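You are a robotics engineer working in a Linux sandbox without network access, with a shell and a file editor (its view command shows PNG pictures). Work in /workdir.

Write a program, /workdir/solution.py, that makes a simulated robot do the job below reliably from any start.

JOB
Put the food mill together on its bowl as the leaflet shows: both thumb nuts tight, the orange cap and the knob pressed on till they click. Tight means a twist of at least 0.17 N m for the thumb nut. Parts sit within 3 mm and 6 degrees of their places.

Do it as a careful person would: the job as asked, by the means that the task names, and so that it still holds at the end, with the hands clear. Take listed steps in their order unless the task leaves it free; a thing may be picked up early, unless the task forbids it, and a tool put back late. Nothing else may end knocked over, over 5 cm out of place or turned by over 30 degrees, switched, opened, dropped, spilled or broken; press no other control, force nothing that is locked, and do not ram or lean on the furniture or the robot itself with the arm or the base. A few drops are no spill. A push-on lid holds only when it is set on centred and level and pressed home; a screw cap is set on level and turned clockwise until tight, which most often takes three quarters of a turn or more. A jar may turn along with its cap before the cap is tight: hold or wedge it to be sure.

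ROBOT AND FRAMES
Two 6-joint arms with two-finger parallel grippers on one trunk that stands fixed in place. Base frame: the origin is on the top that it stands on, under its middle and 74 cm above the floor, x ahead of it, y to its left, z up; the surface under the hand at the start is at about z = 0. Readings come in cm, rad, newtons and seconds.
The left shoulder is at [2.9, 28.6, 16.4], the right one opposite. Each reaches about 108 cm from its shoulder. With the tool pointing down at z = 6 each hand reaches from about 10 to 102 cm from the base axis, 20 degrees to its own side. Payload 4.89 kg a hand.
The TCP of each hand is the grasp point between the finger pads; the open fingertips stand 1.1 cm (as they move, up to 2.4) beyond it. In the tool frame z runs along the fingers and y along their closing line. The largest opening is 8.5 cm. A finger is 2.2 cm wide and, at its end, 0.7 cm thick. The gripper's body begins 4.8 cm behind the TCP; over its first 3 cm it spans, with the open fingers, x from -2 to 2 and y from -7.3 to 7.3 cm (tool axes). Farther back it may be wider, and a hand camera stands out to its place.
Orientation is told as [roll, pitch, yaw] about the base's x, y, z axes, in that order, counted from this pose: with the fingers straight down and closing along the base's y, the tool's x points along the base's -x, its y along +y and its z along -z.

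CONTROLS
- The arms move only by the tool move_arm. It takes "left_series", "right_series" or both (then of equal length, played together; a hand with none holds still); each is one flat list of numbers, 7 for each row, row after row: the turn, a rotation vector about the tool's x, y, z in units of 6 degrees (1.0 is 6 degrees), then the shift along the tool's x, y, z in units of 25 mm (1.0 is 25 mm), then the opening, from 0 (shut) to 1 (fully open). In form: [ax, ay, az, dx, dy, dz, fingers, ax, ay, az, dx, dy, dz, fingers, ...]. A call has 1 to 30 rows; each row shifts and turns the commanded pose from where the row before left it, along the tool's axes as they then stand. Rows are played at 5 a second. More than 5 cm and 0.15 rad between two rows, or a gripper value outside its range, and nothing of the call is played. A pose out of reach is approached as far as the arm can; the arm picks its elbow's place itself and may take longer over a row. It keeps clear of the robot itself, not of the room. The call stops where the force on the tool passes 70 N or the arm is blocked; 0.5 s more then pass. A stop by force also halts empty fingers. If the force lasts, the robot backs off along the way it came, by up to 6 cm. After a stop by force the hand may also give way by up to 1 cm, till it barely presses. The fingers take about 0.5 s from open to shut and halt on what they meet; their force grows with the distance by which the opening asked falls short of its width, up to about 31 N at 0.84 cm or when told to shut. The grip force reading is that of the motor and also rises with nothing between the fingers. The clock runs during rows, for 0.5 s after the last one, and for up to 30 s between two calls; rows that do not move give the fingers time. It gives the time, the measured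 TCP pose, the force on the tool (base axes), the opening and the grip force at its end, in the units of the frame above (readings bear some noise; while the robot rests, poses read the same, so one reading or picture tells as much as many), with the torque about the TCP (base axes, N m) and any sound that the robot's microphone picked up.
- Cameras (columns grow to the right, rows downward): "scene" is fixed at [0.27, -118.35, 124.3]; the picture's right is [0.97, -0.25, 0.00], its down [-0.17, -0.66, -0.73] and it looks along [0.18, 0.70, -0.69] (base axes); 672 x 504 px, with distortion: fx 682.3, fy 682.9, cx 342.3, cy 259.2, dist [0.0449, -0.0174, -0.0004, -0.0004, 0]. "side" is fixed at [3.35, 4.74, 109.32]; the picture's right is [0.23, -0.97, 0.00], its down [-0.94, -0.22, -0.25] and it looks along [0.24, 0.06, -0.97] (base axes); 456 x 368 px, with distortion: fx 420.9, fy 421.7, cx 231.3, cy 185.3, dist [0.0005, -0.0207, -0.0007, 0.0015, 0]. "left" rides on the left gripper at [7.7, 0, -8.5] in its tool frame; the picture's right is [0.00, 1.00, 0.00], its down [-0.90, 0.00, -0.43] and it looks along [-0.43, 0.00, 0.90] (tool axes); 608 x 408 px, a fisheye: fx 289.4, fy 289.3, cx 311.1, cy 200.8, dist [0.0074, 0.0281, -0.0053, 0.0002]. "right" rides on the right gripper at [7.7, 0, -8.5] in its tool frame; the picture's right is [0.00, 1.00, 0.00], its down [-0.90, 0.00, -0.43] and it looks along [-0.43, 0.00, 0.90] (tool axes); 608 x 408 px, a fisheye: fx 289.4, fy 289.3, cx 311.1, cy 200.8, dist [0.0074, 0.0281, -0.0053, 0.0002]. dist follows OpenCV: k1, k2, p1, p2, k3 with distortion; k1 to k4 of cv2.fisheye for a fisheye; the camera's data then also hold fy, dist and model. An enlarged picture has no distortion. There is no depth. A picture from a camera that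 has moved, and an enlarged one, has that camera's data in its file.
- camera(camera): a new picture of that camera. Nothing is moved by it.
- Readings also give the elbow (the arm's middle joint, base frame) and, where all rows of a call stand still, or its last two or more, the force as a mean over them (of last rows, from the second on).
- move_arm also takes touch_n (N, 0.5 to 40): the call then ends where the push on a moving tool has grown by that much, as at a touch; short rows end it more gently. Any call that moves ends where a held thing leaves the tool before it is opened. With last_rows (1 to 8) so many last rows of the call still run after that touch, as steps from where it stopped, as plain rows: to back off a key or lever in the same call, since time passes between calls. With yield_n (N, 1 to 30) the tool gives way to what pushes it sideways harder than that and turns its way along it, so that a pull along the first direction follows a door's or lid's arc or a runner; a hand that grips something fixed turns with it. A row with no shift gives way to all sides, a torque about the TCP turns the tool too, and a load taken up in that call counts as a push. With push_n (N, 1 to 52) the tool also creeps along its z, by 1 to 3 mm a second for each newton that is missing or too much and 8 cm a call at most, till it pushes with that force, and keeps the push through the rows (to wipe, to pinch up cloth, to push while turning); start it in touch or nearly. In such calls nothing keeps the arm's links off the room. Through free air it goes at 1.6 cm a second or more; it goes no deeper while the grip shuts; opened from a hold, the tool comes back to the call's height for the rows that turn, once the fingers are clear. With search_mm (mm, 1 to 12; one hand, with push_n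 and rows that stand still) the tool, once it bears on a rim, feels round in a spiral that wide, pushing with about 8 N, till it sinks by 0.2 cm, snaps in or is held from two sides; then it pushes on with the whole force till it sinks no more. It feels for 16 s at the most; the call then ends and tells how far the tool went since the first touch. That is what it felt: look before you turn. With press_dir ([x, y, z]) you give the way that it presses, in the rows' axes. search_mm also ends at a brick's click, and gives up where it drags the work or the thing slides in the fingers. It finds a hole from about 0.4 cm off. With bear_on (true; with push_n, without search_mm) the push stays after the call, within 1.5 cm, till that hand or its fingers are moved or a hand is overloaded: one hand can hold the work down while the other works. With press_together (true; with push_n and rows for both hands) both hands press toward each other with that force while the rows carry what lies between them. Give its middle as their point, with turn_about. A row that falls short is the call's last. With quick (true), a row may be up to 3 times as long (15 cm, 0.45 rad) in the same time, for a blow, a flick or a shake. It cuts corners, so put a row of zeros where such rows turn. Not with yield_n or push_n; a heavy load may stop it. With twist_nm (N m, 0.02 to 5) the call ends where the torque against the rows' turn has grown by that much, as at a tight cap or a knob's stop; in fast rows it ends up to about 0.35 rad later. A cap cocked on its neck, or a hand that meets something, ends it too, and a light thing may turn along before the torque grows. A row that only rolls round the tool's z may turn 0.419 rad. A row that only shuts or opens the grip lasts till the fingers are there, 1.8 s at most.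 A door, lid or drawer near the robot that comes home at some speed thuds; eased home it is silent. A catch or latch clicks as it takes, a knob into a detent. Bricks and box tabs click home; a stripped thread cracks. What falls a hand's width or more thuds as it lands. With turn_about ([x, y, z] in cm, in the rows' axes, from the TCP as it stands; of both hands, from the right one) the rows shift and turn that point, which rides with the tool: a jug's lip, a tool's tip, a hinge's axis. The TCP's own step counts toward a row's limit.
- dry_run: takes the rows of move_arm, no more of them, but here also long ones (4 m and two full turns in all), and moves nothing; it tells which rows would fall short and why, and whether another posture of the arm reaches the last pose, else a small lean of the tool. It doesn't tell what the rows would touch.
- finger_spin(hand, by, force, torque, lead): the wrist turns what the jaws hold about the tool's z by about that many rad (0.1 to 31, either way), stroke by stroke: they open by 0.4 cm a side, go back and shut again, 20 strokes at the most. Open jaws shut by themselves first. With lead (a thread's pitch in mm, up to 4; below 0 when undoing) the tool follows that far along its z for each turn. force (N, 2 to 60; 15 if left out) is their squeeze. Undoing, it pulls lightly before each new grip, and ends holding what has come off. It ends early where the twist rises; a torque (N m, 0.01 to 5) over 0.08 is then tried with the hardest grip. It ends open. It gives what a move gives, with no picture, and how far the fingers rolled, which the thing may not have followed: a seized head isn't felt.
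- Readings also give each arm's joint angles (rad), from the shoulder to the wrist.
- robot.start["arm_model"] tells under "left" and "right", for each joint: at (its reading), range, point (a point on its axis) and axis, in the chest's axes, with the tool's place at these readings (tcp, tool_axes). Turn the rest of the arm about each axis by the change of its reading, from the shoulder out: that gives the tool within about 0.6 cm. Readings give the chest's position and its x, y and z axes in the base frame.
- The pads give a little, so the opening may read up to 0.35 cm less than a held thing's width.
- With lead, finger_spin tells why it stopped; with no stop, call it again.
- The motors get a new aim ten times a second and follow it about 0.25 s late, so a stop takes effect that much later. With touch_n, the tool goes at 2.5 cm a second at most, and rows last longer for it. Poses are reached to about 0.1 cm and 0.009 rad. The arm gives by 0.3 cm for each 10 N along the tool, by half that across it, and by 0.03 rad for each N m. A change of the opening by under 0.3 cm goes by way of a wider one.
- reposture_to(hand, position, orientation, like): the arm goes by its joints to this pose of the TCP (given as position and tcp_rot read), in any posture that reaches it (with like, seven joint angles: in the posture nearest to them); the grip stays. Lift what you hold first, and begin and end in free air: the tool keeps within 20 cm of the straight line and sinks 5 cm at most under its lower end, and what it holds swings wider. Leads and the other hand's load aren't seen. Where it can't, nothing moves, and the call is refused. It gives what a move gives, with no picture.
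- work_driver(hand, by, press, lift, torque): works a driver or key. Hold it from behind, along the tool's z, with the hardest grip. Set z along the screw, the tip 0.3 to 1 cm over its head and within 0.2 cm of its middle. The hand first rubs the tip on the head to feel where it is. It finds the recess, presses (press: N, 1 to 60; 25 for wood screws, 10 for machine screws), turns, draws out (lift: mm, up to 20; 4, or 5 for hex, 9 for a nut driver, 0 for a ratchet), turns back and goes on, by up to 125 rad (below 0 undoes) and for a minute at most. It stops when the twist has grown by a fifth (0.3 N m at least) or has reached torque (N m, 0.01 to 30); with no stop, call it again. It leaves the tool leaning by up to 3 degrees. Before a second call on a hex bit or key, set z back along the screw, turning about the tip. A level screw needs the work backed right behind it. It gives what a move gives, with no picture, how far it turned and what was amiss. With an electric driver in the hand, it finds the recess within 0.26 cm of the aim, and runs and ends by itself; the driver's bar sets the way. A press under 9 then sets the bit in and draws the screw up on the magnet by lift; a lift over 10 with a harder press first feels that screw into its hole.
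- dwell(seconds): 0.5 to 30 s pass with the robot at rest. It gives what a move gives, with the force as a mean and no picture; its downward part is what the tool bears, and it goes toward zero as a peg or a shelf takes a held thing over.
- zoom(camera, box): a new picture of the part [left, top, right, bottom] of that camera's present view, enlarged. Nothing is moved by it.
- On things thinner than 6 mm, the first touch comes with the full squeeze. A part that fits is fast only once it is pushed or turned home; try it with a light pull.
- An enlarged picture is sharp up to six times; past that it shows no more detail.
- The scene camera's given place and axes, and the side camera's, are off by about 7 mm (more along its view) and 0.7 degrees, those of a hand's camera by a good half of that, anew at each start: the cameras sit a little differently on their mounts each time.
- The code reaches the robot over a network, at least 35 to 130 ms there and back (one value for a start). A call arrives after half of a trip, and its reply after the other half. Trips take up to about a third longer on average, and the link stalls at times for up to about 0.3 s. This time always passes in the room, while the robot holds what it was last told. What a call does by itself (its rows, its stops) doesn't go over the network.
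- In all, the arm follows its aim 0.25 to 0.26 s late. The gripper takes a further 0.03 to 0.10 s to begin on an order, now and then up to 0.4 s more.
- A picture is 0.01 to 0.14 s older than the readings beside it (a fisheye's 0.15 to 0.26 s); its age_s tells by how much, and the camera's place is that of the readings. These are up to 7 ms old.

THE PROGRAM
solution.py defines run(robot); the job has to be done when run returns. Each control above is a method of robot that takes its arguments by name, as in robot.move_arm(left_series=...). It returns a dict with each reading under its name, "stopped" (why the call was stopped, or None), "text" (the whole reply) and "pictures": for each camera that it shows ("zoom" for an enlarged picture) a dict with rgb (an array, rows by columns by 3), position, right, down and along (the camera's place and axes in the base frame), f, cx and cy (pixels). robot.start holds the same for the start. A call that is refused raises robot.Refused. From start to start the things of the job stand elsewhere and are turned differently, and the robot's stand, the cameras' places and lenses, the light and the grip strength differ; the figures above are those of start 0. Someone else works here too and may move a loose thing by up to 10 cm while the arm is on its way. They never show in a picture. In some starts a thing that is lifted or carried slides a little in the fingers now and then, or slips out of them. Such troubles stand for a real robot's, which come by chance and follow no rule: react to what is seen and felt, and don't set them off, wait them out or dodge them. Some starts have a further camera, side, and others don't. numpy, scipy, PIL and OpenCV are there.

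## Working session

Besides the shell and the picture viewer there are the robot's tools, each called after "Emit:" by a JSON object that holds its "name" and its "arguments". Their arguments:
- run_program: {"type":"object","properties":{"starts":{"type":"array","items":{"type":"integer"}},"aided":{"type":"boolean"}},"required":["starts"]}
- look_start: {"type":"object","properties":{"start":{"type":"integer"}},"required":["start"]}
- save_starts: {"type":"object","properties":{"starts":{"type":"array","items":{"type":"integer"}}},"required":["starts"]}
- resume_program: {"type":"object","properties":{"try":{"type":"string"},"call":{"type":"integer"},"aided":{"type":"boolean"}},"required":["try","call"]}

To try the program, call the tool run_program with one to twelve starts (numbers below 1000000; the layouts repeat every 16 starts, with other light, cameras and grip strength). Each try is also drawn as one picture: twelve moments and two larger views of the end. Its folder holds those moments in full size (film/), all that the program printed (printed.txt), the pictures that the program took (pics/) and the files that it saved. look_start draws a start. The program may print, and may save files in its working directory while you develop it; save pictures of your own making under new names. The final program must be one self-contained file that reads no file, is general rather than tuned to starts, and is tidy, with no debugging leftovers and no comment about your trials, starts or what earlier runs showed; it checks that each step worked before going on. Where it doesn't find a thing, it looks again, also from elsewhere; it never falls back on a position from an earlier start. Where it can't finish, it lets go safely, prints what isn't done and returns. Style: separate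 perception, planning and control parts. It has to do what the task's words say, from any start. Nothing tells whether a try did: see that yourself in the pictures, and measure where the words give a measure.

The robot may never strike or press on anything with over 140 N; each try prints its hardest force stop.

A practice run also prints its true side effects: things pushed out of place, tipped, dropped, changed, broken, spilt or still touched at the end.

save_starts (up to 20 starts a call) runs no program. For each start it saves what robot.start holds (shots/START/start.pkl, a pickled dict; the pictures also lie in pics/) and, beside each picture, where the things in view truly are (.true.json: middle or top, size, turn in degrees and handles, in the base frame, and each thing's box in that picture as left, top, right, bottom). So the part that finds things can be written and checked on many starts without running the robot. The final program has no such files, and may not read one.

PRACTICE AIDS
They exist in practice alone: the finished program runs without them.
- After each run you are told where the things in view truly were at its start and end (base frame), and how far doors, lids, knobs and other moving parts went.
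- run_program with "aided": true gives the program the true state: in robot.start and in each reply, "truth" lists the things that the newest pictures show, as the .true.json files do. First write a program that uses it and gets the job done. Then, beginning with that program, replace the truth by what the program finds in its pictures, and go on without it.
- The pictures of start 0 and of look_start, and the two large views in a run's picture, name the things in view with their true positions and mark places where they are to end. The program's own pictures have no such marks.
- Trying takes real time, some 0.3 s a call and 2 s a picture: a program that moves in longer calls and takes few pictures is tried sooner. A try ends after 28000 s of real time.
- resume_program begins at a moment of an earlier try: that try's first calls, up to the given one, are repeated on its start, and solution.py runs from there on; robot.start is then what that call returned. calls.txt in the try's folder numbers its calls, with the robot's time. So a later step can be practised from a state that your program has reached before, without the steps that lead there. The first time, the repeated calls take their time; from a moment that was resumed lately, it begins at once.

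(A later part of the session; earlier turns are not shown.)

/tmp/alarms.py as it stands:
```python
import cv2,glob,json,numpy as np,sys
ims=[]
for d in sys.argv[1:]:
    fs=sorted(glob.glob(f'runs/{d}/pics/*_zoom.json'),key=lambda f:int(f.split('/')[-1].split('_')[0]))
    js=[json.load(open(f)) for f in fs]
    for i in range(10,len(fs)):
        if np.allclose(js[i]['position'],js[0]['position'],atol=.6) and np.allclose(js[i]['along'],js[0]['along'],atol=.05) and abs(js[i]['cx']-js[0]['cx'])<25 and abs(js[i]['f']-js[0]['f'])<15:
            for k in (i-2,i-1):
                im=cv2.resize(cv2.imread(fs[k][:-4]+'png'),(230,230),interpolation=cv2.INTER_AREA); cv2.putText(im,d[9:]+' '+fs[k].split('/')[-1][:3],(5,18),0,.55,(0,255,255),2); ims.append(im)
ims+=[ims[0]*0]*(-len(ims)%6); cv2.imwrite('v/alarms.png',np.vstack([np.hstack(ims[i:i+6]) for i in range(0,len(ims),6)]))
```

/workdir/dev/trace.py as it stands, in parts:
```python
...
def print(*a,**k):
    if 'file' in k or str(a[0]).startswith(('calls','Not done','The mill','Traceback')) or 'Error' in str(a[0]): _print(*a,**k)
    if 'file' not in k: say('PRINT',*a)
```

Emit:
{"name": "run_program", "arguments": {"starts": [123,124,125,126,127,128,129,130,131,132,133,134]}}

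```text
start 123: the program ran to its end; ended at 1061 s after 549 calls; force stops 0; side effects: none; picture: runs/042_start123/film.png
truly, at the start (base frame, cm): puree bowl middle [24.5, 3.1, 3.5], turned -81.0 degrees; mill hopper middle [36.5, 39.5, 4.6], turned 165.0 degrees; sieve disc middle [30.6, 18.6, 1.7], turned -88.0 degrees; mill paddle middle [37.5, -16.3, 5.1], turned -90.0 degrees; spacer sleeve middle [29.5, -7.0, 1.8], turned -116.0 degrees; bridge bar middle [30.0, -23.0, 1.6], turned -90.0 degrees; mill crank middle [43.2, -40.4, 1.2], turned -76.0 degrees; thumb nut middle [38.9, 3.9, 0.8], turned 49.0 degrees; thumb nut middle [15.1, -16.6, 0.8], turned -44.0 degrees; shaft cap middle [20.6, -16.2, 0.8], turned 176.0 degrees; crank knob middle [37.7, -28.1, 2.1], turned 95.0 degrees; food mill leaflet middle [57.9, 1.4, 13.3], turned -91.0 degrees; crank tray middle [33.0, -23.0, 1.2], turned -90.0 degrees; hopper tray middle [34.3, 27.5, 0.6], turned -88.0 degrees
truly, at the end (base frame, cm): puree bowl middle [24.3, 3.1, 3.5], turned -82.0 degrees; mill hopper middle [24.8, 6.5, 9.4], turned 169.0 degrees; sieve disc middle [24.2, 3.1, 6.9], turned -115.0 degrees; mill paddle middle [25.3, 2.8, 10.6], turned 168.0 degrees; spacer sleeve middle [24.2, 3.0, 10.4], turned -113.0 degrees; bridge bar middle [24.1, 3.1, 12.5], turned 169.0 degrees; mill crank middle [21.8, 3.5, 14.1], turned 168.0 degrees; thumb nut middle [31.7, 1.7, 13.6], turned 17.0 degrees; thumb nut middle [16.6, 4.6, 13.6], turned -41.0 degrees; shaft cap middle [24.2, 3.1, 15.2], turned -133.0 degrees; crank knob middle [19.5, 4.0, 15.6], turned 130.0 degrees; hopper tray middle [34.3, 27.5, 0.6], turned -88.0 degrees; crank tray middle [33.0, -23.0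, 1.2], turned -90.0 degrees; folded yellow baby t-shirt middle [22.0, -70.5, 3.0], turned -89.0 degrees; folded yellow baby t-shirt middle [22.8, -70.2, 1.0], turned -91.0 degrees
sleeve: the sleeve is no longer where it was
The mill is assembled.

start 124: the program ran to its end; ended at 1144 s after 566 calls; force stops 0; side effects: none; picture: runs/042_start124/film.png
truly, at the start (base frame, cm): puree bowl middle [37.6, 16.6, 3.5], turned -93.0 degrees; mill hopper middle [34.0, 49.1, 4.6], turned -91.0 degrees; sieve disc middle [34.2, 32.6, 1.7], turned -91.0 degrees; mill paddle middle [21.8, 13.1, 4.7], turned 81.0 degrees; spacer sleeve middle [38.9, -8.6, 2.2], turned 148.0 degrees; bridge bar middle [34.6, -13.9, 1.6], turned -89.0 degrees; mill crank middle [17.5, -20.7, 1.2], turned 19.0 degrees; thumb nut middle [25.9, 20.6, 0.8], turned 1.0 degrees; thumb nut middle [34.0, 6.9, 0.8], turned -90.0 degrees; shaft cap middle [35.6, -35.7, 0.8], turned 70.0 degrees; crank knob middle [46.0, 1.3, 1.7], turned 145.0 degrees; food mill leaflet middle [61.8, 11.5, 13.3], turned -87.0 degrees; hopper tray middle [38.3, 41.3, 0.6], turned -91.0 degrees; crank tray middle [37.6, -13.8, 1.2], turned -89.0 degrees
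truly, at the end (base frame, cm): puree bowl middle [37.6, 16.8, 3.5], turned -92.0 degrees; mill hopper middle [35.2, 14.4, 9.4], turned -45.0 degrees; sieve disc middle [37.6, 17.0, 6.9], turned -119.0 degrees; mill paddle middle [36.8, 17.8, 10.6], turned -45.0 degrees; spacer sleeve middle [37.7, 17.0, 10.4], turned 162.0 degrees; bridge bar middle [37.6, 16.9, 12.5], turned -44.0 degrees; mill crank middle [39.3, 15.3, 14.1], turned -45.0 degrees; thumb nut middle [32.1, 22.3, 13.6], turned -20.0 degrees; thumb nut middle [43.0, 11.4, 13.6], turned -131.0 degrees; shaft cap middle [37.6, 17.0, 15.2], turned 130.0 degrees; crank knob middle [41.0, 13.6, 15.6], turned 85.0 degrees; hopper tray middle [38.3, 41.3, 0.6], turned -91.0 degrees; folded yellow baby t-shirt middle [27.0, -60.5, 3.0], turned -89.0 degrees; folded yellow baby t-shirt middle [27.8, -60.2, 1.0], turned -91.0 degrees; crank tray middle [37.6, -13.8, 1.2], turned -89.0 degrees; yellow baby t-shirt middle [6.2, -62.8, 3.1]
The mill is assembled.

start 125: the program ran to its end; ended at 1174 s after 599 calls; force stops 0; side effects: none; picture: runs/042_start125/film.png
truly, at the start (base frame, cm): puree bowl middle [19.4, 8.3, 3.5], turned 69.0 degrees; mill hopper middle [28.7, 41.8, 4.6], turned -178.0 degrees; sieve disc middle [29.4, 25.1, 1.7], turned -86.0 degrees; mill paddle middle [37.5, -11.3, 5.1], turned -90.0 degrees; spacer sleeve middle [21.3, -2.6, 1.8], turned -7.0 degrees; bridge bar middle [30.0, -18.0, 1.6], turned -90.0 degrees; mill crank middle [51.4, -18.9, 1.2], turned 170.0 degrees; thumb nut middle [16.9, -20.1, 0.8], turned -159.0 degrees; thumb nut middle [36.2, 3.9, 0.8], turned -129.0 degrees; shaft cap middle [24.6, -27.6, 1.2], turned 65.0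 degrees; crank knob middle [17.2, -7.6, 1.7], turned 126.0 degrees; hopper tray middle [32.8, 34.2, 0.6], turned -86.0 degrees; food mill leaflet middle [58.1, 6.7, 13.3], turned -89.0 degrees; crank tray middle [33.0, -18.0, 1.2], turned -90.0 degrees
truly, at the end (base frame, cm): puree bowl middle [19.4, 8.4, 3.5], turned 69.0 degrees; mill hopper middle [18.9, 5.0, 9.4], turned -10.0 degrees; sieve disc middle [19.5, 8.3, 6.9], turned -111.0 degrees; mill paddle middle [18.3, 8.5, 10.6], turned -9.0 degrees; spacer sleeve middle [19.5, 8.3, 10.4], turned -15.0 degrees; bridge bar middle [19.6, 8.3, 12.5], turned -10.0 degrees; mill crank middle [21.8, 7.9, 14.1], turned -9.0 degrees; thumb nut middle [11.9, 9.7, 13.6], turned -94.0 degrees; thumb nut middle [27.1, 7.0, 13.6], turned -134.0 degrees; shaft cap middle [19.5, 8.3, 15.1], turned 86.0 degrees; crank knob middle [24.1, 7.6, 15.7], turned 54.0 degrees; hopper tray middle [32.8, 34.2, 0.6], turned -86.0 degrees; crank tray middle [32.9, -18.2, 1.2], turned -90.0 degrees; folded yellow baby t-shirt middle [22.0, -65.5, 3.0], turned -89.0 degrees; folded yellow baby t-shirt middle [22.8, -65.2, 1.0], turned -91.0 degrees
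knob: the fingers did not close on the knob
The mill is assembled.

start 126: the program ran to its end; ended at 1084 s after 517 calls; force stops 0; side effects: none; picture: runs/042_start126/film.png
truly, at the start (base frame, cm): puree bowl middle [30.7, -4.4, 3.5], turned -88.0 degrees; mill hopper middle [38.2, 27.5, 4.6], turned -88.0 degrees; sieve disc middle [35.1, 13.4, 1.7], turned -88.0 degrees; mill paddle middle [59.9, -34.5, 4.7], turned -83.0 degrees; spacer sleeve middle [48.8, -1.5, 1.8], turned -10.0 degrees; bridge bar middle [35.0, -28.0, 1.6], turned -90.0 degrees; mill crank middle [17.1, -4.8, 1.2], turned 87.0 degrees; thumb nut middle [45.4, -10.5, 0.8], turned -166.0 degrees; thumb nut middle [22.3, -14.8, 0.8], turned 71.0 degrees; shaft cap middle [43.3, -2.9, 0.8], turned 22.0 degrees; crank knob middle [39.8, -21.0, 2.1], turned -7.0 degrees; crank tray middle [38.0, -28.0, 1.2], turned -90.0 degrees; hopper tray middle [38.8, 22.3, 0.6], turned -88.0 degrees; food mill leaflet middle [62.6, -3.5, 13.3], turned -91.0 degrees
truly, at the end (base frame, cm): puree bowl middle [30.8, -4.4, 3.5], turned -88.0 degrees; mill hopper middle [30.9, -0.9, 9.4], turned -179.0 degrees; sieve disc middle [31.0, -4.4, 6.9], turned -146.0 degrees; mill paddle middle [32.2, -4.3, 10.6], turned -178.0 degrees; spacer sleeve middle [31.0, -4.4, 10.4], turned -23.0 degrees; bridge bar middle [31.0, -4.4, 12.5], turned -179.0 degrees; mill crank middle [28.6, -4.4, 14.1], turned -178.0 degrees; thumb nut middle [38.6, -4.2, 13.6], turned 175.0 degrees; thumb nut middle [23.3, -4.5, 13.6], turned 89.0 degrees; shaft cap middle [31.0, -4.4, 15.1], turned 92.0 degrees; crank knob middle [26.3, -4.5, 15.7], turned 23.0 degrees; crank tray middle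 [38.0, -28.0, 1.2], turned -90.0 degrees; hopper tray middle [38.8, 22.3, 0.6], turned -88.0 degrees
The mill is assembled.

start 127: the program ran to its end; ended at 1150 s after 549 calls; force stops 0; side effects: none; picture: runs/042_start127/film.png
truly, at the start (base frame, cm): puree bowl middle [23.4, 4.7, 3.5], turned -6.0 degrees; mill hopper middle [38.3, 46.1, 4.6], turned 104.0 degrees; sieve disc middle [34.6, 28.0, 1.7], turned -88.0 degrees; mill paddle middle [45.4, -12.2, 5.1], turned -177.0 degrees; spacer sleeve middle [36.2, -34.7, 1.8], turned -14.0 degrees; bridge bar middle [35.0, -18.0, 1.6], turned -90.0 degrees; mill crank middle [41.1, 12.0, 1.2], turned 160.0 degrees; thumb nut middle [29.3, 15.5, 0.8], turned 4.0 degrees; thumb nut middle [22.0, -22.2, 0.8], turned -30.0 degrees; shaft cap middle [43.7, 1.7, 0.8], turned -75.0 degrees; crank knob middle [39.5, -1.9, 1.7], turned -179.0 degrees; crank tray middle [38.0, -18.0, 1.2], turned -90.0 degrees; food mill leaflet middle [61.8, 4.4, 13.3], turned -91.0 degrees; hopper tray middle [38.3, 36.9, 0.6], turned -88.0 degrees
truly, at the end (base frame, cm): puree bowl middle [23.4, 4.7, 3.5], turned -6.0 degrees; mill hopper middle [24.1, 8.1, 9.4], turned 170.0 degrees; sieve disc middle [23.6, 4.7, 6.9], turned -127.0 degrees; mill paddle middle [24.7, 4.5, 10.6], turned 170.0 degrees; spacer sleeve middle [23.6, 4.7, 10.4], turned 52.0 degrees; bridge bar middle [23.5, 4.7, 12.5], turned 171.0 degrees; mill crank middle [21.2, 5.1, 14.1], turned 170.0 degrees; thumb nut middle [31.1, 3.4, 13.6], turned -86.0 degrees; thumb nut middle [15.9, 6.0, 13.6], turned -77.0 degrees; shaft cap middle [23.5, 4.8, 15.2], turned -70.0 degrees; crank knob middle [18.9, 5.5, 15.6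], turned -176.0 degrees; hopper tray middle [38.3, 36.9, 0.6], turned -88.0 degrees; crank tray middle [38.0, -18.0, 1.2], turned -90.0 degrees; folded yellow baby t-shirt middle [27.0, -65.5, 3.0], turned -89.0 degrees; folded yellow baby t-shirt middle [27.8, -65.2, 1.0], turned -91.0 degrees
The mill is assembled.

start 128: the program ran to its end; ended at 1111 s after 558 calls; force stops 0; side effects: none; picture: runs/042_start128/film.png
truly, at the start (base frame, cm): puree bowl middle [27.5, 8.9, 3.5], turned 100.0 degrees; mill hopper middle [42.8, 44.4, 4.6], turned 131.0 degrees; sieve disc middle [35.6, 24.8, 1.7], turned -90.0 degrees; mill paddle middle [12.3, -10.9, 4.7], turned 161.0 degrees; spacer sleeve middle [25.8, -35.4, 1.8], turned -9.0 degrees; bridge bar middle [35.0, -18.0, 1.6], turned -90.0 degrees; mill crank middle [42.7, 1.8, 1.2], turned -59.0 degrees; thumb nut middle [50.6, -18.3, 0.8], turned 64.0 degrees; thumb nut middle [44.4, 12.8, 0.8], turned -160.0 degrees; shaft cap middle [30.6, -34.2, 0.8], turned 89.0 degrees; crank knob middle [26.9, -2.2, 1.7], turned 168.0 degrees; food mill leaflet middle [62.5, 7.4, 13.3], turned -91.0 degrees; hopper tray middle [39.6, 33.7, 0.6], turned -90.0 degrees; crank tray middle [38.0, -18.0, 1.2], turned -90.0 degrees
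truly, at the end (base frame, cm): puree bowl middle [27.5, 8.9, 3.5], turned 100.0 degrees; mill hopper middle [28.0, 12.3, 9.4], turned 169.0 degrees; sieve disc middle [27.5, 8.9, 6.9], turned -130.0 degrees; mill paddle middle [28.6, 8.7, 10.6], turned 167.0 degrees; spacer sleeve middle [27.5, 9.0, 10.4], turned 52.0 degrees; bridge bar middle [27.4, 8.9, 12.5], turned 170.0 degrees; mill crank middle [25.1, 9.5, 14.1], turned 167.0 degrees; thumb nut middle [34.9, 7.5, 13.6], turned 50.0 degrees; thumb nut middle [19.8, 10.3, 13.6], turned 172.0 degrees; shaft cap middle [27.5, 9.0, 15.2], turned 152.0 degrees; crank knob middle [22.9, 10.0, 15.6], turned 156.0 degrees; hopper tray middle [39.6, 33.7, 0.6], turned -90.0 degrees; crank tray middle [38.0, -18.0, 1.2], turned -90.0 degrees; folded yellow baby t-shirt middle [27.0, -65.5, 3.0], turned -89.0 degrees; folded yellow baby t-shirt middle [27.8, -65.2, 1.0], turned -91.0 degrees
thumb nut: the thumb nut is no longer where it was
The mill is assembled.

start 129: the program ran to its end; ended at 1081 s after 561 calls; force stops 0; side effects: none; picture: runs/042_start129/film.png
truly, at the start (base frame, cm): puree bowl middle [22.8, 7.1, 3.5], turned -18.0 degrees; mill hopper middle [37.1, 39.5, 4.6], turned -95.0 degrees; sieve disc middle [32.4, 25.9, 1.7], turned -95.0 degrees; mill paddle middle [46.0, -32.5, 5.1], turned 11.0 degrees; spacer sleeve middle [40.4, -24.1, 2.2], turned -68.0 degrees; bridge bar middle [35.0, -23.0, 1.6], turned -90.0 degrees; mill crank middle [42.7, 4.0, 1.2], turned 179.0 degrees; thumb nut middle [20.5, -24.6, 0.8], turned 101.0 degrees; thumb nut middle [22.8, -10.4, 0.8], turned 26.0 degrees; shaft cap middle [47.3, -9.4, 0.8], turned -148.0 degrees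; crank knob middle [19.5, -32.5, 1.7], turned -109.0 degrees; crank tray middle [38.0, -23.0, 1.2], turned -90.0 degrees; food mill leaflet middle [61.9, 1.5, 13.3], turned -92.0 degrees; hopper tray middle [37.1, 34.3, 0.6], turned -95.0 degrees
truly, at the end (base frame, cm): puree bowl middle [22.8, 7.0, 3.5], turned -19.0 degrees; mill hopper middle [23.8, 10.2, 9.4], turned 159.0 degrees; sieve disc middle [22.7, 6.9, 6.9], turned 170.0 degrees; mill paddle middle [23.8, 6.6, 10.6], turned 161.0 degrees; spacer sleeve middle [22.7, 7.0, 10.4], turned -14.0 degrees; bridge bar middle [22.6, 6.9, 12.5], turned 159.0 degrees; mill crank middle [20.4, 7.8, 14.1], turned 161.0 degrees; thumb nut middle [29.8, 4.3, 13.6], turned 85.0 degrees; thumb nut middle [15.4, 9.7, 13.6], turned 34.0 degrees; shaft cap middle [22.6, 7.0, 15.1], turned -134.0 degrees; crank knob middle [18.2, 8.5, 15.6], turned -89.0 degrees; hopper tray middle [37.1, 34.3, 0.6], turned -95.0 degrees; crank tray middle [38.0, -23.0, 1.2], turned -90.0 degrees; folded yellow baby t-shirt middle [27.0, -70.5, 3.0], turned -89.0 degrees; folded yellow baby t-shirt middle [27.8, -70.2, 1.0], turned -91.0 degrees
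sieve disc: the sieve disc is no longer where it was
The mill is assembled.

start 130: the program ran to its end; ended at 1184 s after 630 calls; force stops 0; side effects: none; picture: runs/042_start130/film.png
truly, at the start (base frame, cm): puree bowl middle [30.5, 14.9, 3.5], turned -179.0 degrees; mill hopper middle [43.3, 51.5, 4.6], turned 159.0 degrees; sieve disc middle [35.6, 32.4, 1.7], turned -89.0 degrees; mill paddle middle [44.5, 1.1, 4.9], turned 95.0 degrees; spacer sleeve middle [41.5, -9.0, 2.2], turned -119.0 degrees; bridge bar middle [35.0, -13.0, 1.6], turned -90.0 degrees; mill crank middle [15.5, -0.5, 1.2], turned 171.0 degrees; thumb nut middle [45.9, 14.6, 0.8], turned 2.0 degrees; thumb nut middle [23.4, -3.5, 0.8], turned 180.0 degrees; shaft cap middle [25.5, -20.8, 0.8], turned 180.0 degrees; crank knob middle [50.3, -19.1, 1.7], turned -99.0 degrees; food mill leaflet middle [62.2, 7.8, 13.3], turned -90.0 degrees; hopper tray middle [39.5, 41.3, 0.6], turned -89.0 degrees; crank tray middle [38.0, -13.0, 1.2], turned -90.0 degrees
truly, at the end (base frame, cm): puree bowl middle [30.5, 14.9, 3.5], turned -179.0 degrees; mill hopper middle [29.3, 11.7, 9.4], turned -19.0 degrees; sieve disc middle [30.4, 15.0, 6.9], turned -123.0 degrees; mill paddle middle [29.3, 15.4, 10.6], turned -18.0 degrees; spacer sleeve middle [30.4, 15.1, 10.4], turned -124.0 degrees; bridge bar middle [30.4, 14.9, 12.5], turned -19.0 degrees; mill crank middle [32.6, 14.3, 14.1], turned -18.0 degrees; thumb nut middle [37.7, 12.4, 13.6], turned 5.0 degrees; thumb nut middle [23.2, 17.4, 13.6], turned 101.0 degrees; shaft cap middle [30.4, 15.0, 15.1], turned -123.0 degrees; crank knob middle [34.8, 13.5, 15.7], turned -60.0 degrees; hopper tray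 middle [39.5, 41.3, 0.6], turned -89.0 degrees; folded yellow baby t-shirt middle [27.0, -60.5, 3.0], turned -89.0 degrees; folded yellow baby t-shirt middle [27.8, -60.2, 1.0], turned -91.0 degrees; crank tray middle [38.0, -13.0, 1.2], turned -90.0 degrees; yellow baby t-shirt middle [6.2, -62.8, 3.1]
crank: the crank slipped out of the fingers
The mill is assembled.

start 131: the program ran to its end; ended at 1090 s after 571 calls; force stops 0; side effects: none; picture: runs/042_start131/film.png
truly, at the start (base frame, cm): puree bowl middle [27.5, 8.0, 3.5], turned -18.0 degrees; mill hopper middle [38.4, 44.4, 4.6], turned -95.0 degrees; sieve disc middle [33.5, 30.8, 1.7], turned -95.0 degrees; mill paddle middle [42.8, 7.5, 4.7], turned -51.0 degrees; spacer sleeve middle [43.9, -26.8, 2.2], turned -76.0 degrees; bridge bar middle [35.0, -18.0, 1.6], turned -90.0 degrees; mill crank middle [50.0, -20.0, 1.7], turned 5.0 degrees; thumb nut middle [12.7, -12.9, 0.8], turned -19.0 degrees; thumb nut middle [40.0, -9.3, 1.2], turned -119.0 degrees; shaft cap middle [47.3, -34.7, 0.8], turned -160.0 degrees; crank knob middle [22.7, -14.6, 1.7], turned -10.0 degrees; crank tray middle [38.0, -18.0, 1.2], turned -90.0 degrees; food mill leaflet middle [62.5, 7.4, 13.3], turned -91.0 degrees; hopper tray middle [38.3, 39.2, 0.6], turned -95.0 degrees
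truly, at the end (base frame, cm): puree bowl middle [27.6, 8.0, 3.5], turned -18.0 degrees; mill hopper middle [28.0, 11.5, 9.4], turned 173.0 degrees; sieve disc middle [27.7, 8.1, 6.9], turned -27.0 degrees; mill paddle middle [28.8, 8.0, 10.6], turned 173.0 degrees; spacer sleeve middle [27.6, 8.2, 10.4], turned -23.0 degrees; bridge bar middle [27.6, 8.1, 12.5], turned 173.0 degrees; mill crank middle [25.2, 8.4, 14.1], turned 173.0 degrees; thumb nut middle [19.9, 9.0, 13.6], turned -38.0 degrees; thumb nut middle [35.2, 7.2, 13.6], turned -113.0 degrees; shaft cap middle [27.6, 8.2, 15.2], turned -93.0 degrees; crank knob middle [22.9, 8.7, 15.6], turned 10.0 degrees; hopper tray middle [38.3, 39.2, 0.6], turned -95.0 degrees; crank tray middle [38.0, -18.0, 1.2], turned -90.0 degrees; folded yellow baby t-shirt middle [27.0, -65.5, 3.0], turned -89.0 degrees; folded yellow baby t-shirt middle [27.8, -65.2, 1.0], turned -91.0 degrees
sieve disc: the sieve disc is no longer where it was
The mill is assembled.

start 132: the program ran to its end; ended at 1163 s after 591 calls; force stops 0; side effects: none; picture: runs/042_start132/film.png
truly, at the start (base frame, cm): puree bowl middle [22.7, 10.1, 3.5], turned -87.0 degrees; mill hopper middle [37.8, 48.0, 4.6], turned -98.0 degrees; sieve disc middle [32.2, 34.6, 1.7], turned -98.0 degrees; mill paddle middle [17.3, -4.8, 4.7], turned -131.0 degrees; spacer sleeve middle [57.9, -13.0, 1.8], turned -19.0 degrees; bridge bar middle [35.0, -13.0, 1.6], turned -90.0 degrees; mill crank middle [21.5, -20.2, 1.2], turned 76.0 degrees; thumb nut middle [38.4, 18.6, 0.8], turned -91.0 degrees; thumb nut middle [28.6, 22.4, 0.8], turned 151.0 degrees; shaft cap middle [32.7, 8.8, 0.8], turned -154.0 degrees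; crank knob middle [44.4, 10.3, 1.7], turned 40.0 degrees; crank tray middle [38.0, -13.0, 1.2], turned -90.0 degrees; food mill leaflet middle [62.7, 14.0, 13.3], turned -88.0 degrees; hopper tray middle [37.4, 42.8, 0.6], turned -98.0 degrees
truly, at the end (base frame, cm): puree bowl middle [22.8, 10.1, 3.5], turned -87.0 degrees; mill hopper middle [23.4, 6.8, 9.4], turned 9.0 degrees; sieve disc middle [22.8, 10.2, 6.9], turned -149.0 degrees; mill paddle middle [21.7, 10.0, 10.6], turned 9.0 degrees; spacer sleeve middle [22.9, 10.2, 10.4], turned 18.0 degrees; bridge bar middle [22.9, 10.1, 12.5], turned 9.0 degrees; mill crank middle [25.3, 10.6, 14.1], turned 9.0 degrees; thumb nut middle [30.5, 11.4, 13.6], turned -147.0 degrees; thumb nut middle [15.3, 9.0, 13.6], turned 138.0 degrees; shaft cap middle [23.0, 10.2, 15.1], turned 154.0 degrees; crank knob middle [27.6, 10.9, 15.6], turned 37.0 degrees; hopper tray middle [37.4, 42.8, 0.6], turned -98.0 degrees; folded yellow baby t-shirt middle [27.0, -60.5, 3.0], turned -89.0 degrees; folded yellow baby t-shirt middle [27.8, -60.2, 1.0], turned -91.0 degrees; crank tray middle [38.0, -13.0, 1.2], turned -90.0 degrees; yellow baby t-shirt middle [6.2, -62.8, 3.1]
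crank: the crank slipped out of the fingers
The mill is assembled.

start 133: the program ran to its end; ended at 1023 s after 517 calls; force stops 0; side effects: none; picture: runs/042_start133/film.png
truly, at the start (base frame, cm): puree bowl middle [22.4, 6.4, 3.5], turned 47.0 degrees; mill hopper middle [37.8, 41.7, 4.6], turned -90.0 degrees; sieve disc middle [34.4, 27.7, 1.7], turned -90.0 degrees; mill paddle middle [42.1, -32.1, 4.7], turned -166.0 degrees; spacer sleeve middle [43.7, -9.1, 2.2], turned 15.0 degrees; bridge bar middle [35.0, -18.0, 1.6], turned -90.0 degrees; mill crank middle [42.5, 13.5, 1.2], turned 157.0 degrees; thumb nut middle [21.0, -10.1, 0.8], turned 154.0 degrees; thumb nut middle [40.8, -14.1, 1.2], turned -28.0 degrees; shaft cap middle [22.7, -27.8, 0.8], turned -17.0 degrees; crank knob middle [30.7, -35.2, 1.7], turned -82.0 degrees; crank tray middle [38.0, -18.0, 1.2], turned -90.0 degrees; food mill leaflet middle [62.7, 7.0, 13.3], turned -91.0 degrees; hopper tray middle [38.3, 36.5, 0.6], turned -90.0 degrees
truly, at the end (base frame, cm): puree bowl middle [22.6, 6.4, 3.5], turned 47.0 degrees; mill hopper middle [23.8, 9.5, 9.4], turned 161.0 degrees; sieve disc middle [22.8, 6.2, 6.9], turned -140.0 degrees; mill paddle middle [23.9, 5.8, 10.6], turned 160.0 degrees; spacer sleeve middle [22.8, 6.3, 10.4], turned 42.0 degrees; bridge bar middle [22.7, 6.3, 12.5], turned 161.0 degrees; mill crank middle [20.5, 7.1, 14.1], turned 160.0 degrees; thumb nut middle [15.4, 8.8, 13.6], turned 150.0 degrees; thumb nut middle [30.0, 3.7, 13.6], turned -30.0 degrees; shaft cap middle [22.8, 6.3, 15.2], turned 39.0 degrees; crank knob middle [18.3, 7.9, 15.6], turned -28.0 degrees; hopper tray middle [38.3, 36.5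, 0.6], turned -90.0 degrees; crank tray middle [38.0, -18.0, 1.2], turned -90.0 degrees; folded yellow baby t-shirt middle [27.0, -65.5, 3.0], turned -89.0 degrees; folded yellow baby t-shirt middle [27.8, -65.2, 1.0], turned -91.0 degrees
The mill is assembled.

start 134: the program ran to its end; ended at 1197 s after 613 calls; force stops 0; side effects: none; picture: runs/042_start134/film.png
truly, at the start (base frame, cm): puree bowl middle [37.8, 5.6, 3.5], turned -121.0 degrees; mill hopper middle [38.4, 38.1, 4.6], turned -90.0 degrees; sieve disc middle [34.8, 24.1, 1.7], turned -90.0 degrees; mill paddle middle [18.8, -22.6, 4.7], turned 143.0 degrees; spacer sleeve middle [40.0, -20.4, 2.2], turned 62.0 degrees; bridge bar middle [35.0, -23.0, 1.6], turned -90.0 degrees; mill crank middle [57.5, -25.7, 1.2], turned 174.0 degrees; thumb nut middle [25.9, 8.1, 0.8], turned -58.0 degrees; thumb nut middle [30.2, -7.5, 0.8], turned 39.0 degrees; shaft cap middle [36.3, -37.1, 0.8], turned 140.0 degrees; crank knob middle [30.9, -40.3, 1.7], turned 57.0 degrees; food mill leaflet middle [62.2, 6.8, 13.3], turned -89.0 degrees; crank tray middle [38.0, -23.0, 1.2], turned -90.0 degrees; hopper tray middle [38.8, 32.9, 0.6], turned -90.0 degrees
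truly, at the end (base frame, cm): puree bowl middle [37.9, 5.5, 3.5], turned -121.0 degrees; mill hopper middle [39.2, 8.5, 9.4], turned 156.0 degrees; sieve disc middle [37.8, 5.2, 6.9], turned -112.0 degrees; mill paddle middle [38.9, 4.8, 10.6], turned 157.0 degrees; spacer sleeve middle [37.9, 5.3, 10.4], turned 82.0 degrees; bridge bar middle [37.8, 5.3, 12.5], turned 157.0 degrees; mill crank middle [35.6, 6.2, 14.1], turned 157.0 degrees; thumb nut middle [30.8, 8.4, 13.6], turned -26.0 degrees; thumb nut middle [44.9, 2.3, 13.6], turned -9.0 degrees; shaft cap middle [37.8, 5.3, 15.2], turned -97.0 degrees; crank knob middle [33.5, 7.1, 15.6], turned 103.0 degrees; hopper tray middle [38.8, 32.9, 0.6], turned -90.0 degrees; crank tray middle [38.0, -23.0, 1.2], turned -90.0 degrees; folded yellow baby t-shirt middle [27.0, -70.5, 3.0], turned -89.0 degrees; folded yellow baby t-shirt middle [27.8, -70.2, 1.0], turned -91.0 degrees
thumb nut: the thumb nut is no longer where it was
The mill is assembled.
```

```bash
cd /workdir && cmp solution.py /tmp/solution_042.py && echo same; wc -l solution.py; ls runs | tail -15; ls runs/042_start134; python3 /tmp/alarms.py 042_start123 042_start125 042_start128 042_start129 042_start130 042_start131 042_start132 042_start134
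```

```text
same
2355 solution.py
041_start120
041_start121
041_start122
042_start123
042_start124
042_start125
042_start126
042_start127
042_start128
042_start129
042_start130
042_start131
042_start132
042_start133
042_start134
calls.txt
film
film.png
pics
printed.txt
solution.py
```

```bash
cd /workdir && python3 - <<'E'
import glob,cv2,numpy as np
ims=[]
for d in sorted(glob.glob('runs/042_start1*')):
    z=sorted(glob.glob(d+'/pics/*_zoom.png'))
    if not z: continue
    im=cv2.imread(z[-5]); im=cv2.resize(im,(440,340))
    cv2.putText(im,d[-3:],(5,22),0,0.8,(0,0,255),2)
    ims.append(im)
print(len(ims))
while len(ims)%4: ims.append(np.zeros_like(ims[0]))
cv2.imwrite('v/end042.png',np.vstack([np.hstack(ims[i:i+4]) for i in range(0,len(ims),4)]))
E
```

```text
12
```

View /workdir/v/end042.png

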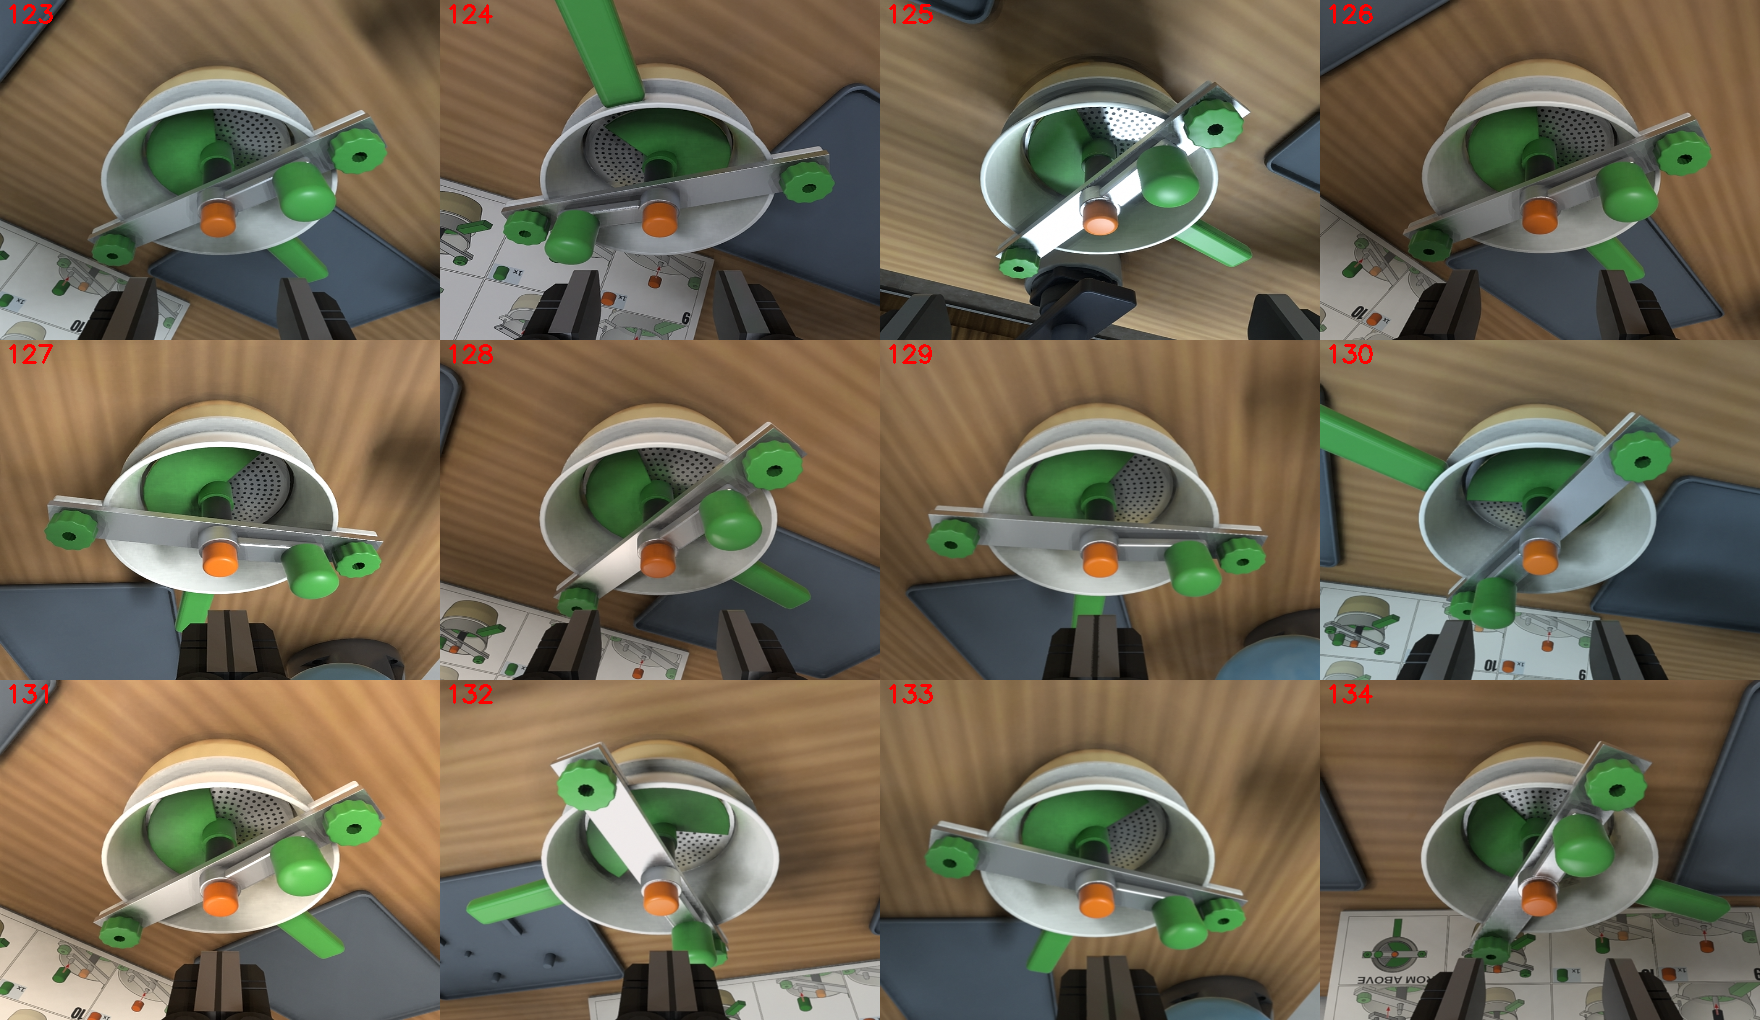

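View /workdir/v/alarms.png

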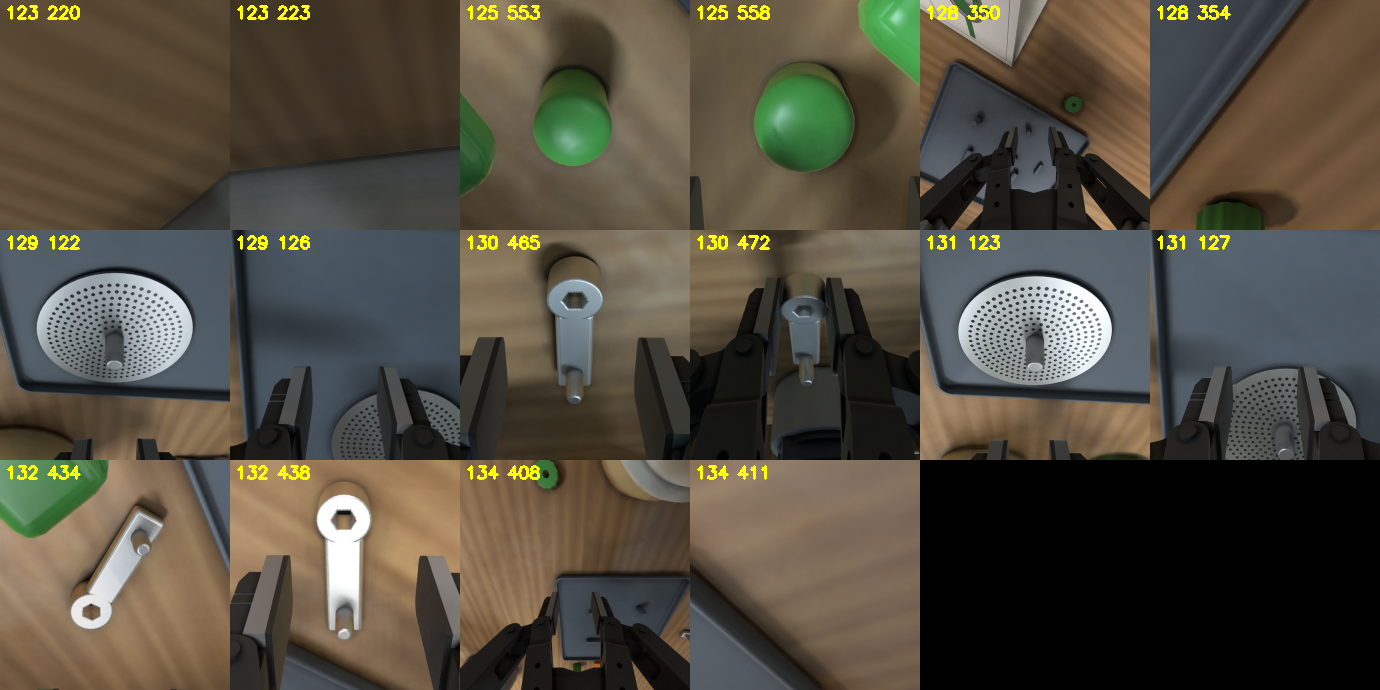

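```bash
cd /workdir && for d in runs/042_start1*; do echo "== $d"; cat $d/printed.txt | cut -c1-220; done
```

```text
== runs/042_start123
sleeve: the sleeve is no longer where it was
The mill is assembled.
== runs/042_start124
The mill is assembled.
== runs/042_start125
knob: the fingers did not close on the knob
The mill is assembled.
== runs/042_start126
The mill is assembled.
== runs/042_start127
The mill is assembled.
== runs/042_start128
thumb nut: the thumb nut is no longer where it was
The mill is assembled.
== runs/042_start129
sieve disc: the sieve disc is no longer where it was
The mill is assembled.
== runs/042_start130
crank: the crank slipped out of the fingers
The mill is assembled.
== runs/042_start131
sieve disc: the sieve disc is no longer where it was
The mill is assembled.
== runs/042_start132
crank: the crank slipped out of the fingers
The mill is assembled.
== runs/042_start133
The mill is assembled.
== runs/042_start134
thumb nut: the thumb nut is no longer where it was
The mill is assembled.
```

```bash
cd /workdir && cat /tmp/alarms.py; ls runs/042_start125/pics | awk -F_ '$1>=545 && $1<=600' | grep png; sed -n '550,585p' runs/042_start125/calls.txt | cut -c1-260
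```

```text
import cv2,glob,json,numpy as np,sys
ims=[]
for d in sys.argv[1:]:
    fs=sorted(glob.glob(f'runs/{d}/pics/*_zoom.json'),key=lambda f:int(f.split('/')[-1].split('_')[0]))
    js=[json.load(open(f)) for f in fs]
    for i in range(10,len(fs)):
        if np.allclose(js[i]['position'],js[0]['position'],atol=.6) and np.allclose(js[i]['along'],js[0]['along'],atol=.05) and abs(js[i]['cx']-js[0]['cx'])<25 and abs(js[i]['f']-js[0]['f'])<15:
            for k in (i-2,i-1):
                im=cv2.resize(cv2.imread(fs[k][:-4]+'png'),(230,230),interpolation=cv2.INTER_AREA); cv2.putText(im,d[9:]+' '+fs[k].split('/')[-1][:3],(5,18),0,.55,(0,255,255),2); ims.append(im)
ims+=[ims[0]*0]*(-len(ims)%6); cv2.imwrite('v/alarms.png',np.vstack([np.hstack(ims[i:i+6]) for i in range(0,len(ims),6)]))
545_zoom.png
546_zoom.png
550_zoom.png
553_zoom.png
558_zoom.png
566_zoom.png
569_zoom.png
570_zoom.png
573_zoom.png
574_zoom.png
578_zoom.png
581_zoom.png
582_zoom.png
585_zoom.png
586_zoom.png
590_zoom.png
593_zoom.png
598_zoom.png
550 1117.2 s move_arm
551 1118.3 s dwell
552 1118.3 s zoom
553 1120.5 s move_arm
554 1122.1 s move_arm
555 1123.1 s dwell
556 1123.2 s zoom
557 1125.4 s move_arm
558 1126.5 s move_arm
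559 1127.8 s move_arm
560 1129.2 s move_arm
561 1130.3 s dwell
562 1130.3 s zoom
563 1135.5 s move_arm
564 1136.6 s dwell
565 1136.6 s zoom
566 1137.7 s dwell
567 1137.8 s zoom
568 1137.9 s zoom
569 1139.2 s move_arm
570 1140.1 s move_arm
571 1141.1 s move_arm
572 1143.5 s move_arm
573 1144.9 s move_arm
574 1146.1 s move_arm
575 1147.7 s move_arm
576 1148.8 s dwell
577 1148.8 s zoom
578 1148.9 s zoom
579 1152.0 s move_arm
580 1153.0 s dwell
581 1153.1 s zoom
582 1153.1 s zoom
583 1157.2 s move_arm
584 1160.6 s move_arm
585 1161.7 s dwell
```

```bash
cd /workdir && for s in 130:462,495 132:432,465; do n=${s%%:*}; r=${s##*:}; echo == $n; sed -n "${r}p" runs/042_start$n/calls.txt | cut -c1-220; done; grep -il thud runs/042_start1*/calls.txt
```

```text
== 130
462 959.6 s zoom
463 968.6 s move_arm
464 969.6 s move_arm
465 970.6 s dwell
466 970.7 s zoom
467 973.1 s move_arm
468 977.5 s move_arm
469 978.5 s dwell
470 978.6 s zoom
471 980.8 s move_arm
472 981.7 s move_arm
473 983.1 s move_arm
474 984.5 s move_arm
475 985.5 s dwell
476 985.6 s zoom
477 988.7 s move_arm
478 991.6 s move_arm
479 992.9 s move_arm
480 994.1 s move_arm
481 996.6 s move_arm
482 997.6 s dwell
483 997.7 s zoom
484 1001.3 s move_arm
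485 1002.3 s dwell
486 1002.4 s zoom
487 1007.9 s move_arm
488 1009.1 s move_arm
489 1010.1 s dwell
490 1010.2 s zoom
491 1012.5 s move_arm
492 1013.4 s move_arm
493 1014.8 s move_arm
494 1015.9 s move_arm
495 1017.0 s dwell
== 132
432 942.0 s dwell
433 942.0 s zoom
434 943.4 s move_arm
435 946.1 s move_arm
436 947.1 s dwell
437 947.2 s zoom
438 951.1 s move_arm
439 952.2 s dwell
440 952.3 s zoom
441 954.8 s move_arm
442 957.4 s move_arm
443 958.5 s dwell
444 958.6 s zoom
445 960.9 s move_arm
446 961.9 s move_arm
447 963.2 s move_arm
448 964.4 s move_arm
449 965.5 s dwell
450 965.6 s zoom
451 972.3 s move_arm
452 974.1 s move_arm
453 975.5 s move_arm
454 979.7 s move_arm
455 980.8 s dwell
456 980.9 s zoom
457 983.2 s move_arm
458 984.2 s move_arm
459 985.6 s move_arm
460 991.7 s move_arm
461 992.8 s dwell
462 992.8 s zoom
463 994.0 s dwell
464 994.0 s zoom
465 994.2 s zoom
```

```bash
cd /workdir && cmp solution.py /tmp/solution_042.py && echo same && python3 - <<'E'
import glob,cv2,numpy as np
rows=[]
for n,lo in ((125,553),(130,465),(132,438)):
    fs=sorted(glob.glob(f'runs/042_start{n}/pics/*_zoom.png'),key=lambda f:int(f.split('/')[-1].split('_')[0]))
    fs=[f for f in fs if int(f.split('/')[-1].split('_')[0])>=lo][:16]
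    ims=[]
    for f in fs:
        im=cv2.resize(cv2.imread(f),(220,200),interpolation=cv2.INTER_AREA)
        cv2.putText(im,f'{n} '+f.split('/')[-1][:3],(5,18),0,.55,(0,255,255),2); ims.append(im)
    ims+=[ims[0]*0]*(16-len(ims))
    rows+= [np.hstack(ims[:8]),np.hstack(ims[8:])]
cv2.imwrite('v/setbacks042.png',np.vstack(rows))
E
grep -n "did not close\|slipped out" solution.py
```

```text
same
1431:            raise Trouble(f"the {thing.part.name} slipped out of the fingers")
1824:            raise Trouble(f"the fingers did not close on the {part.name}")
2196:            raise Trouble("the fingers did not close on the handle")
```

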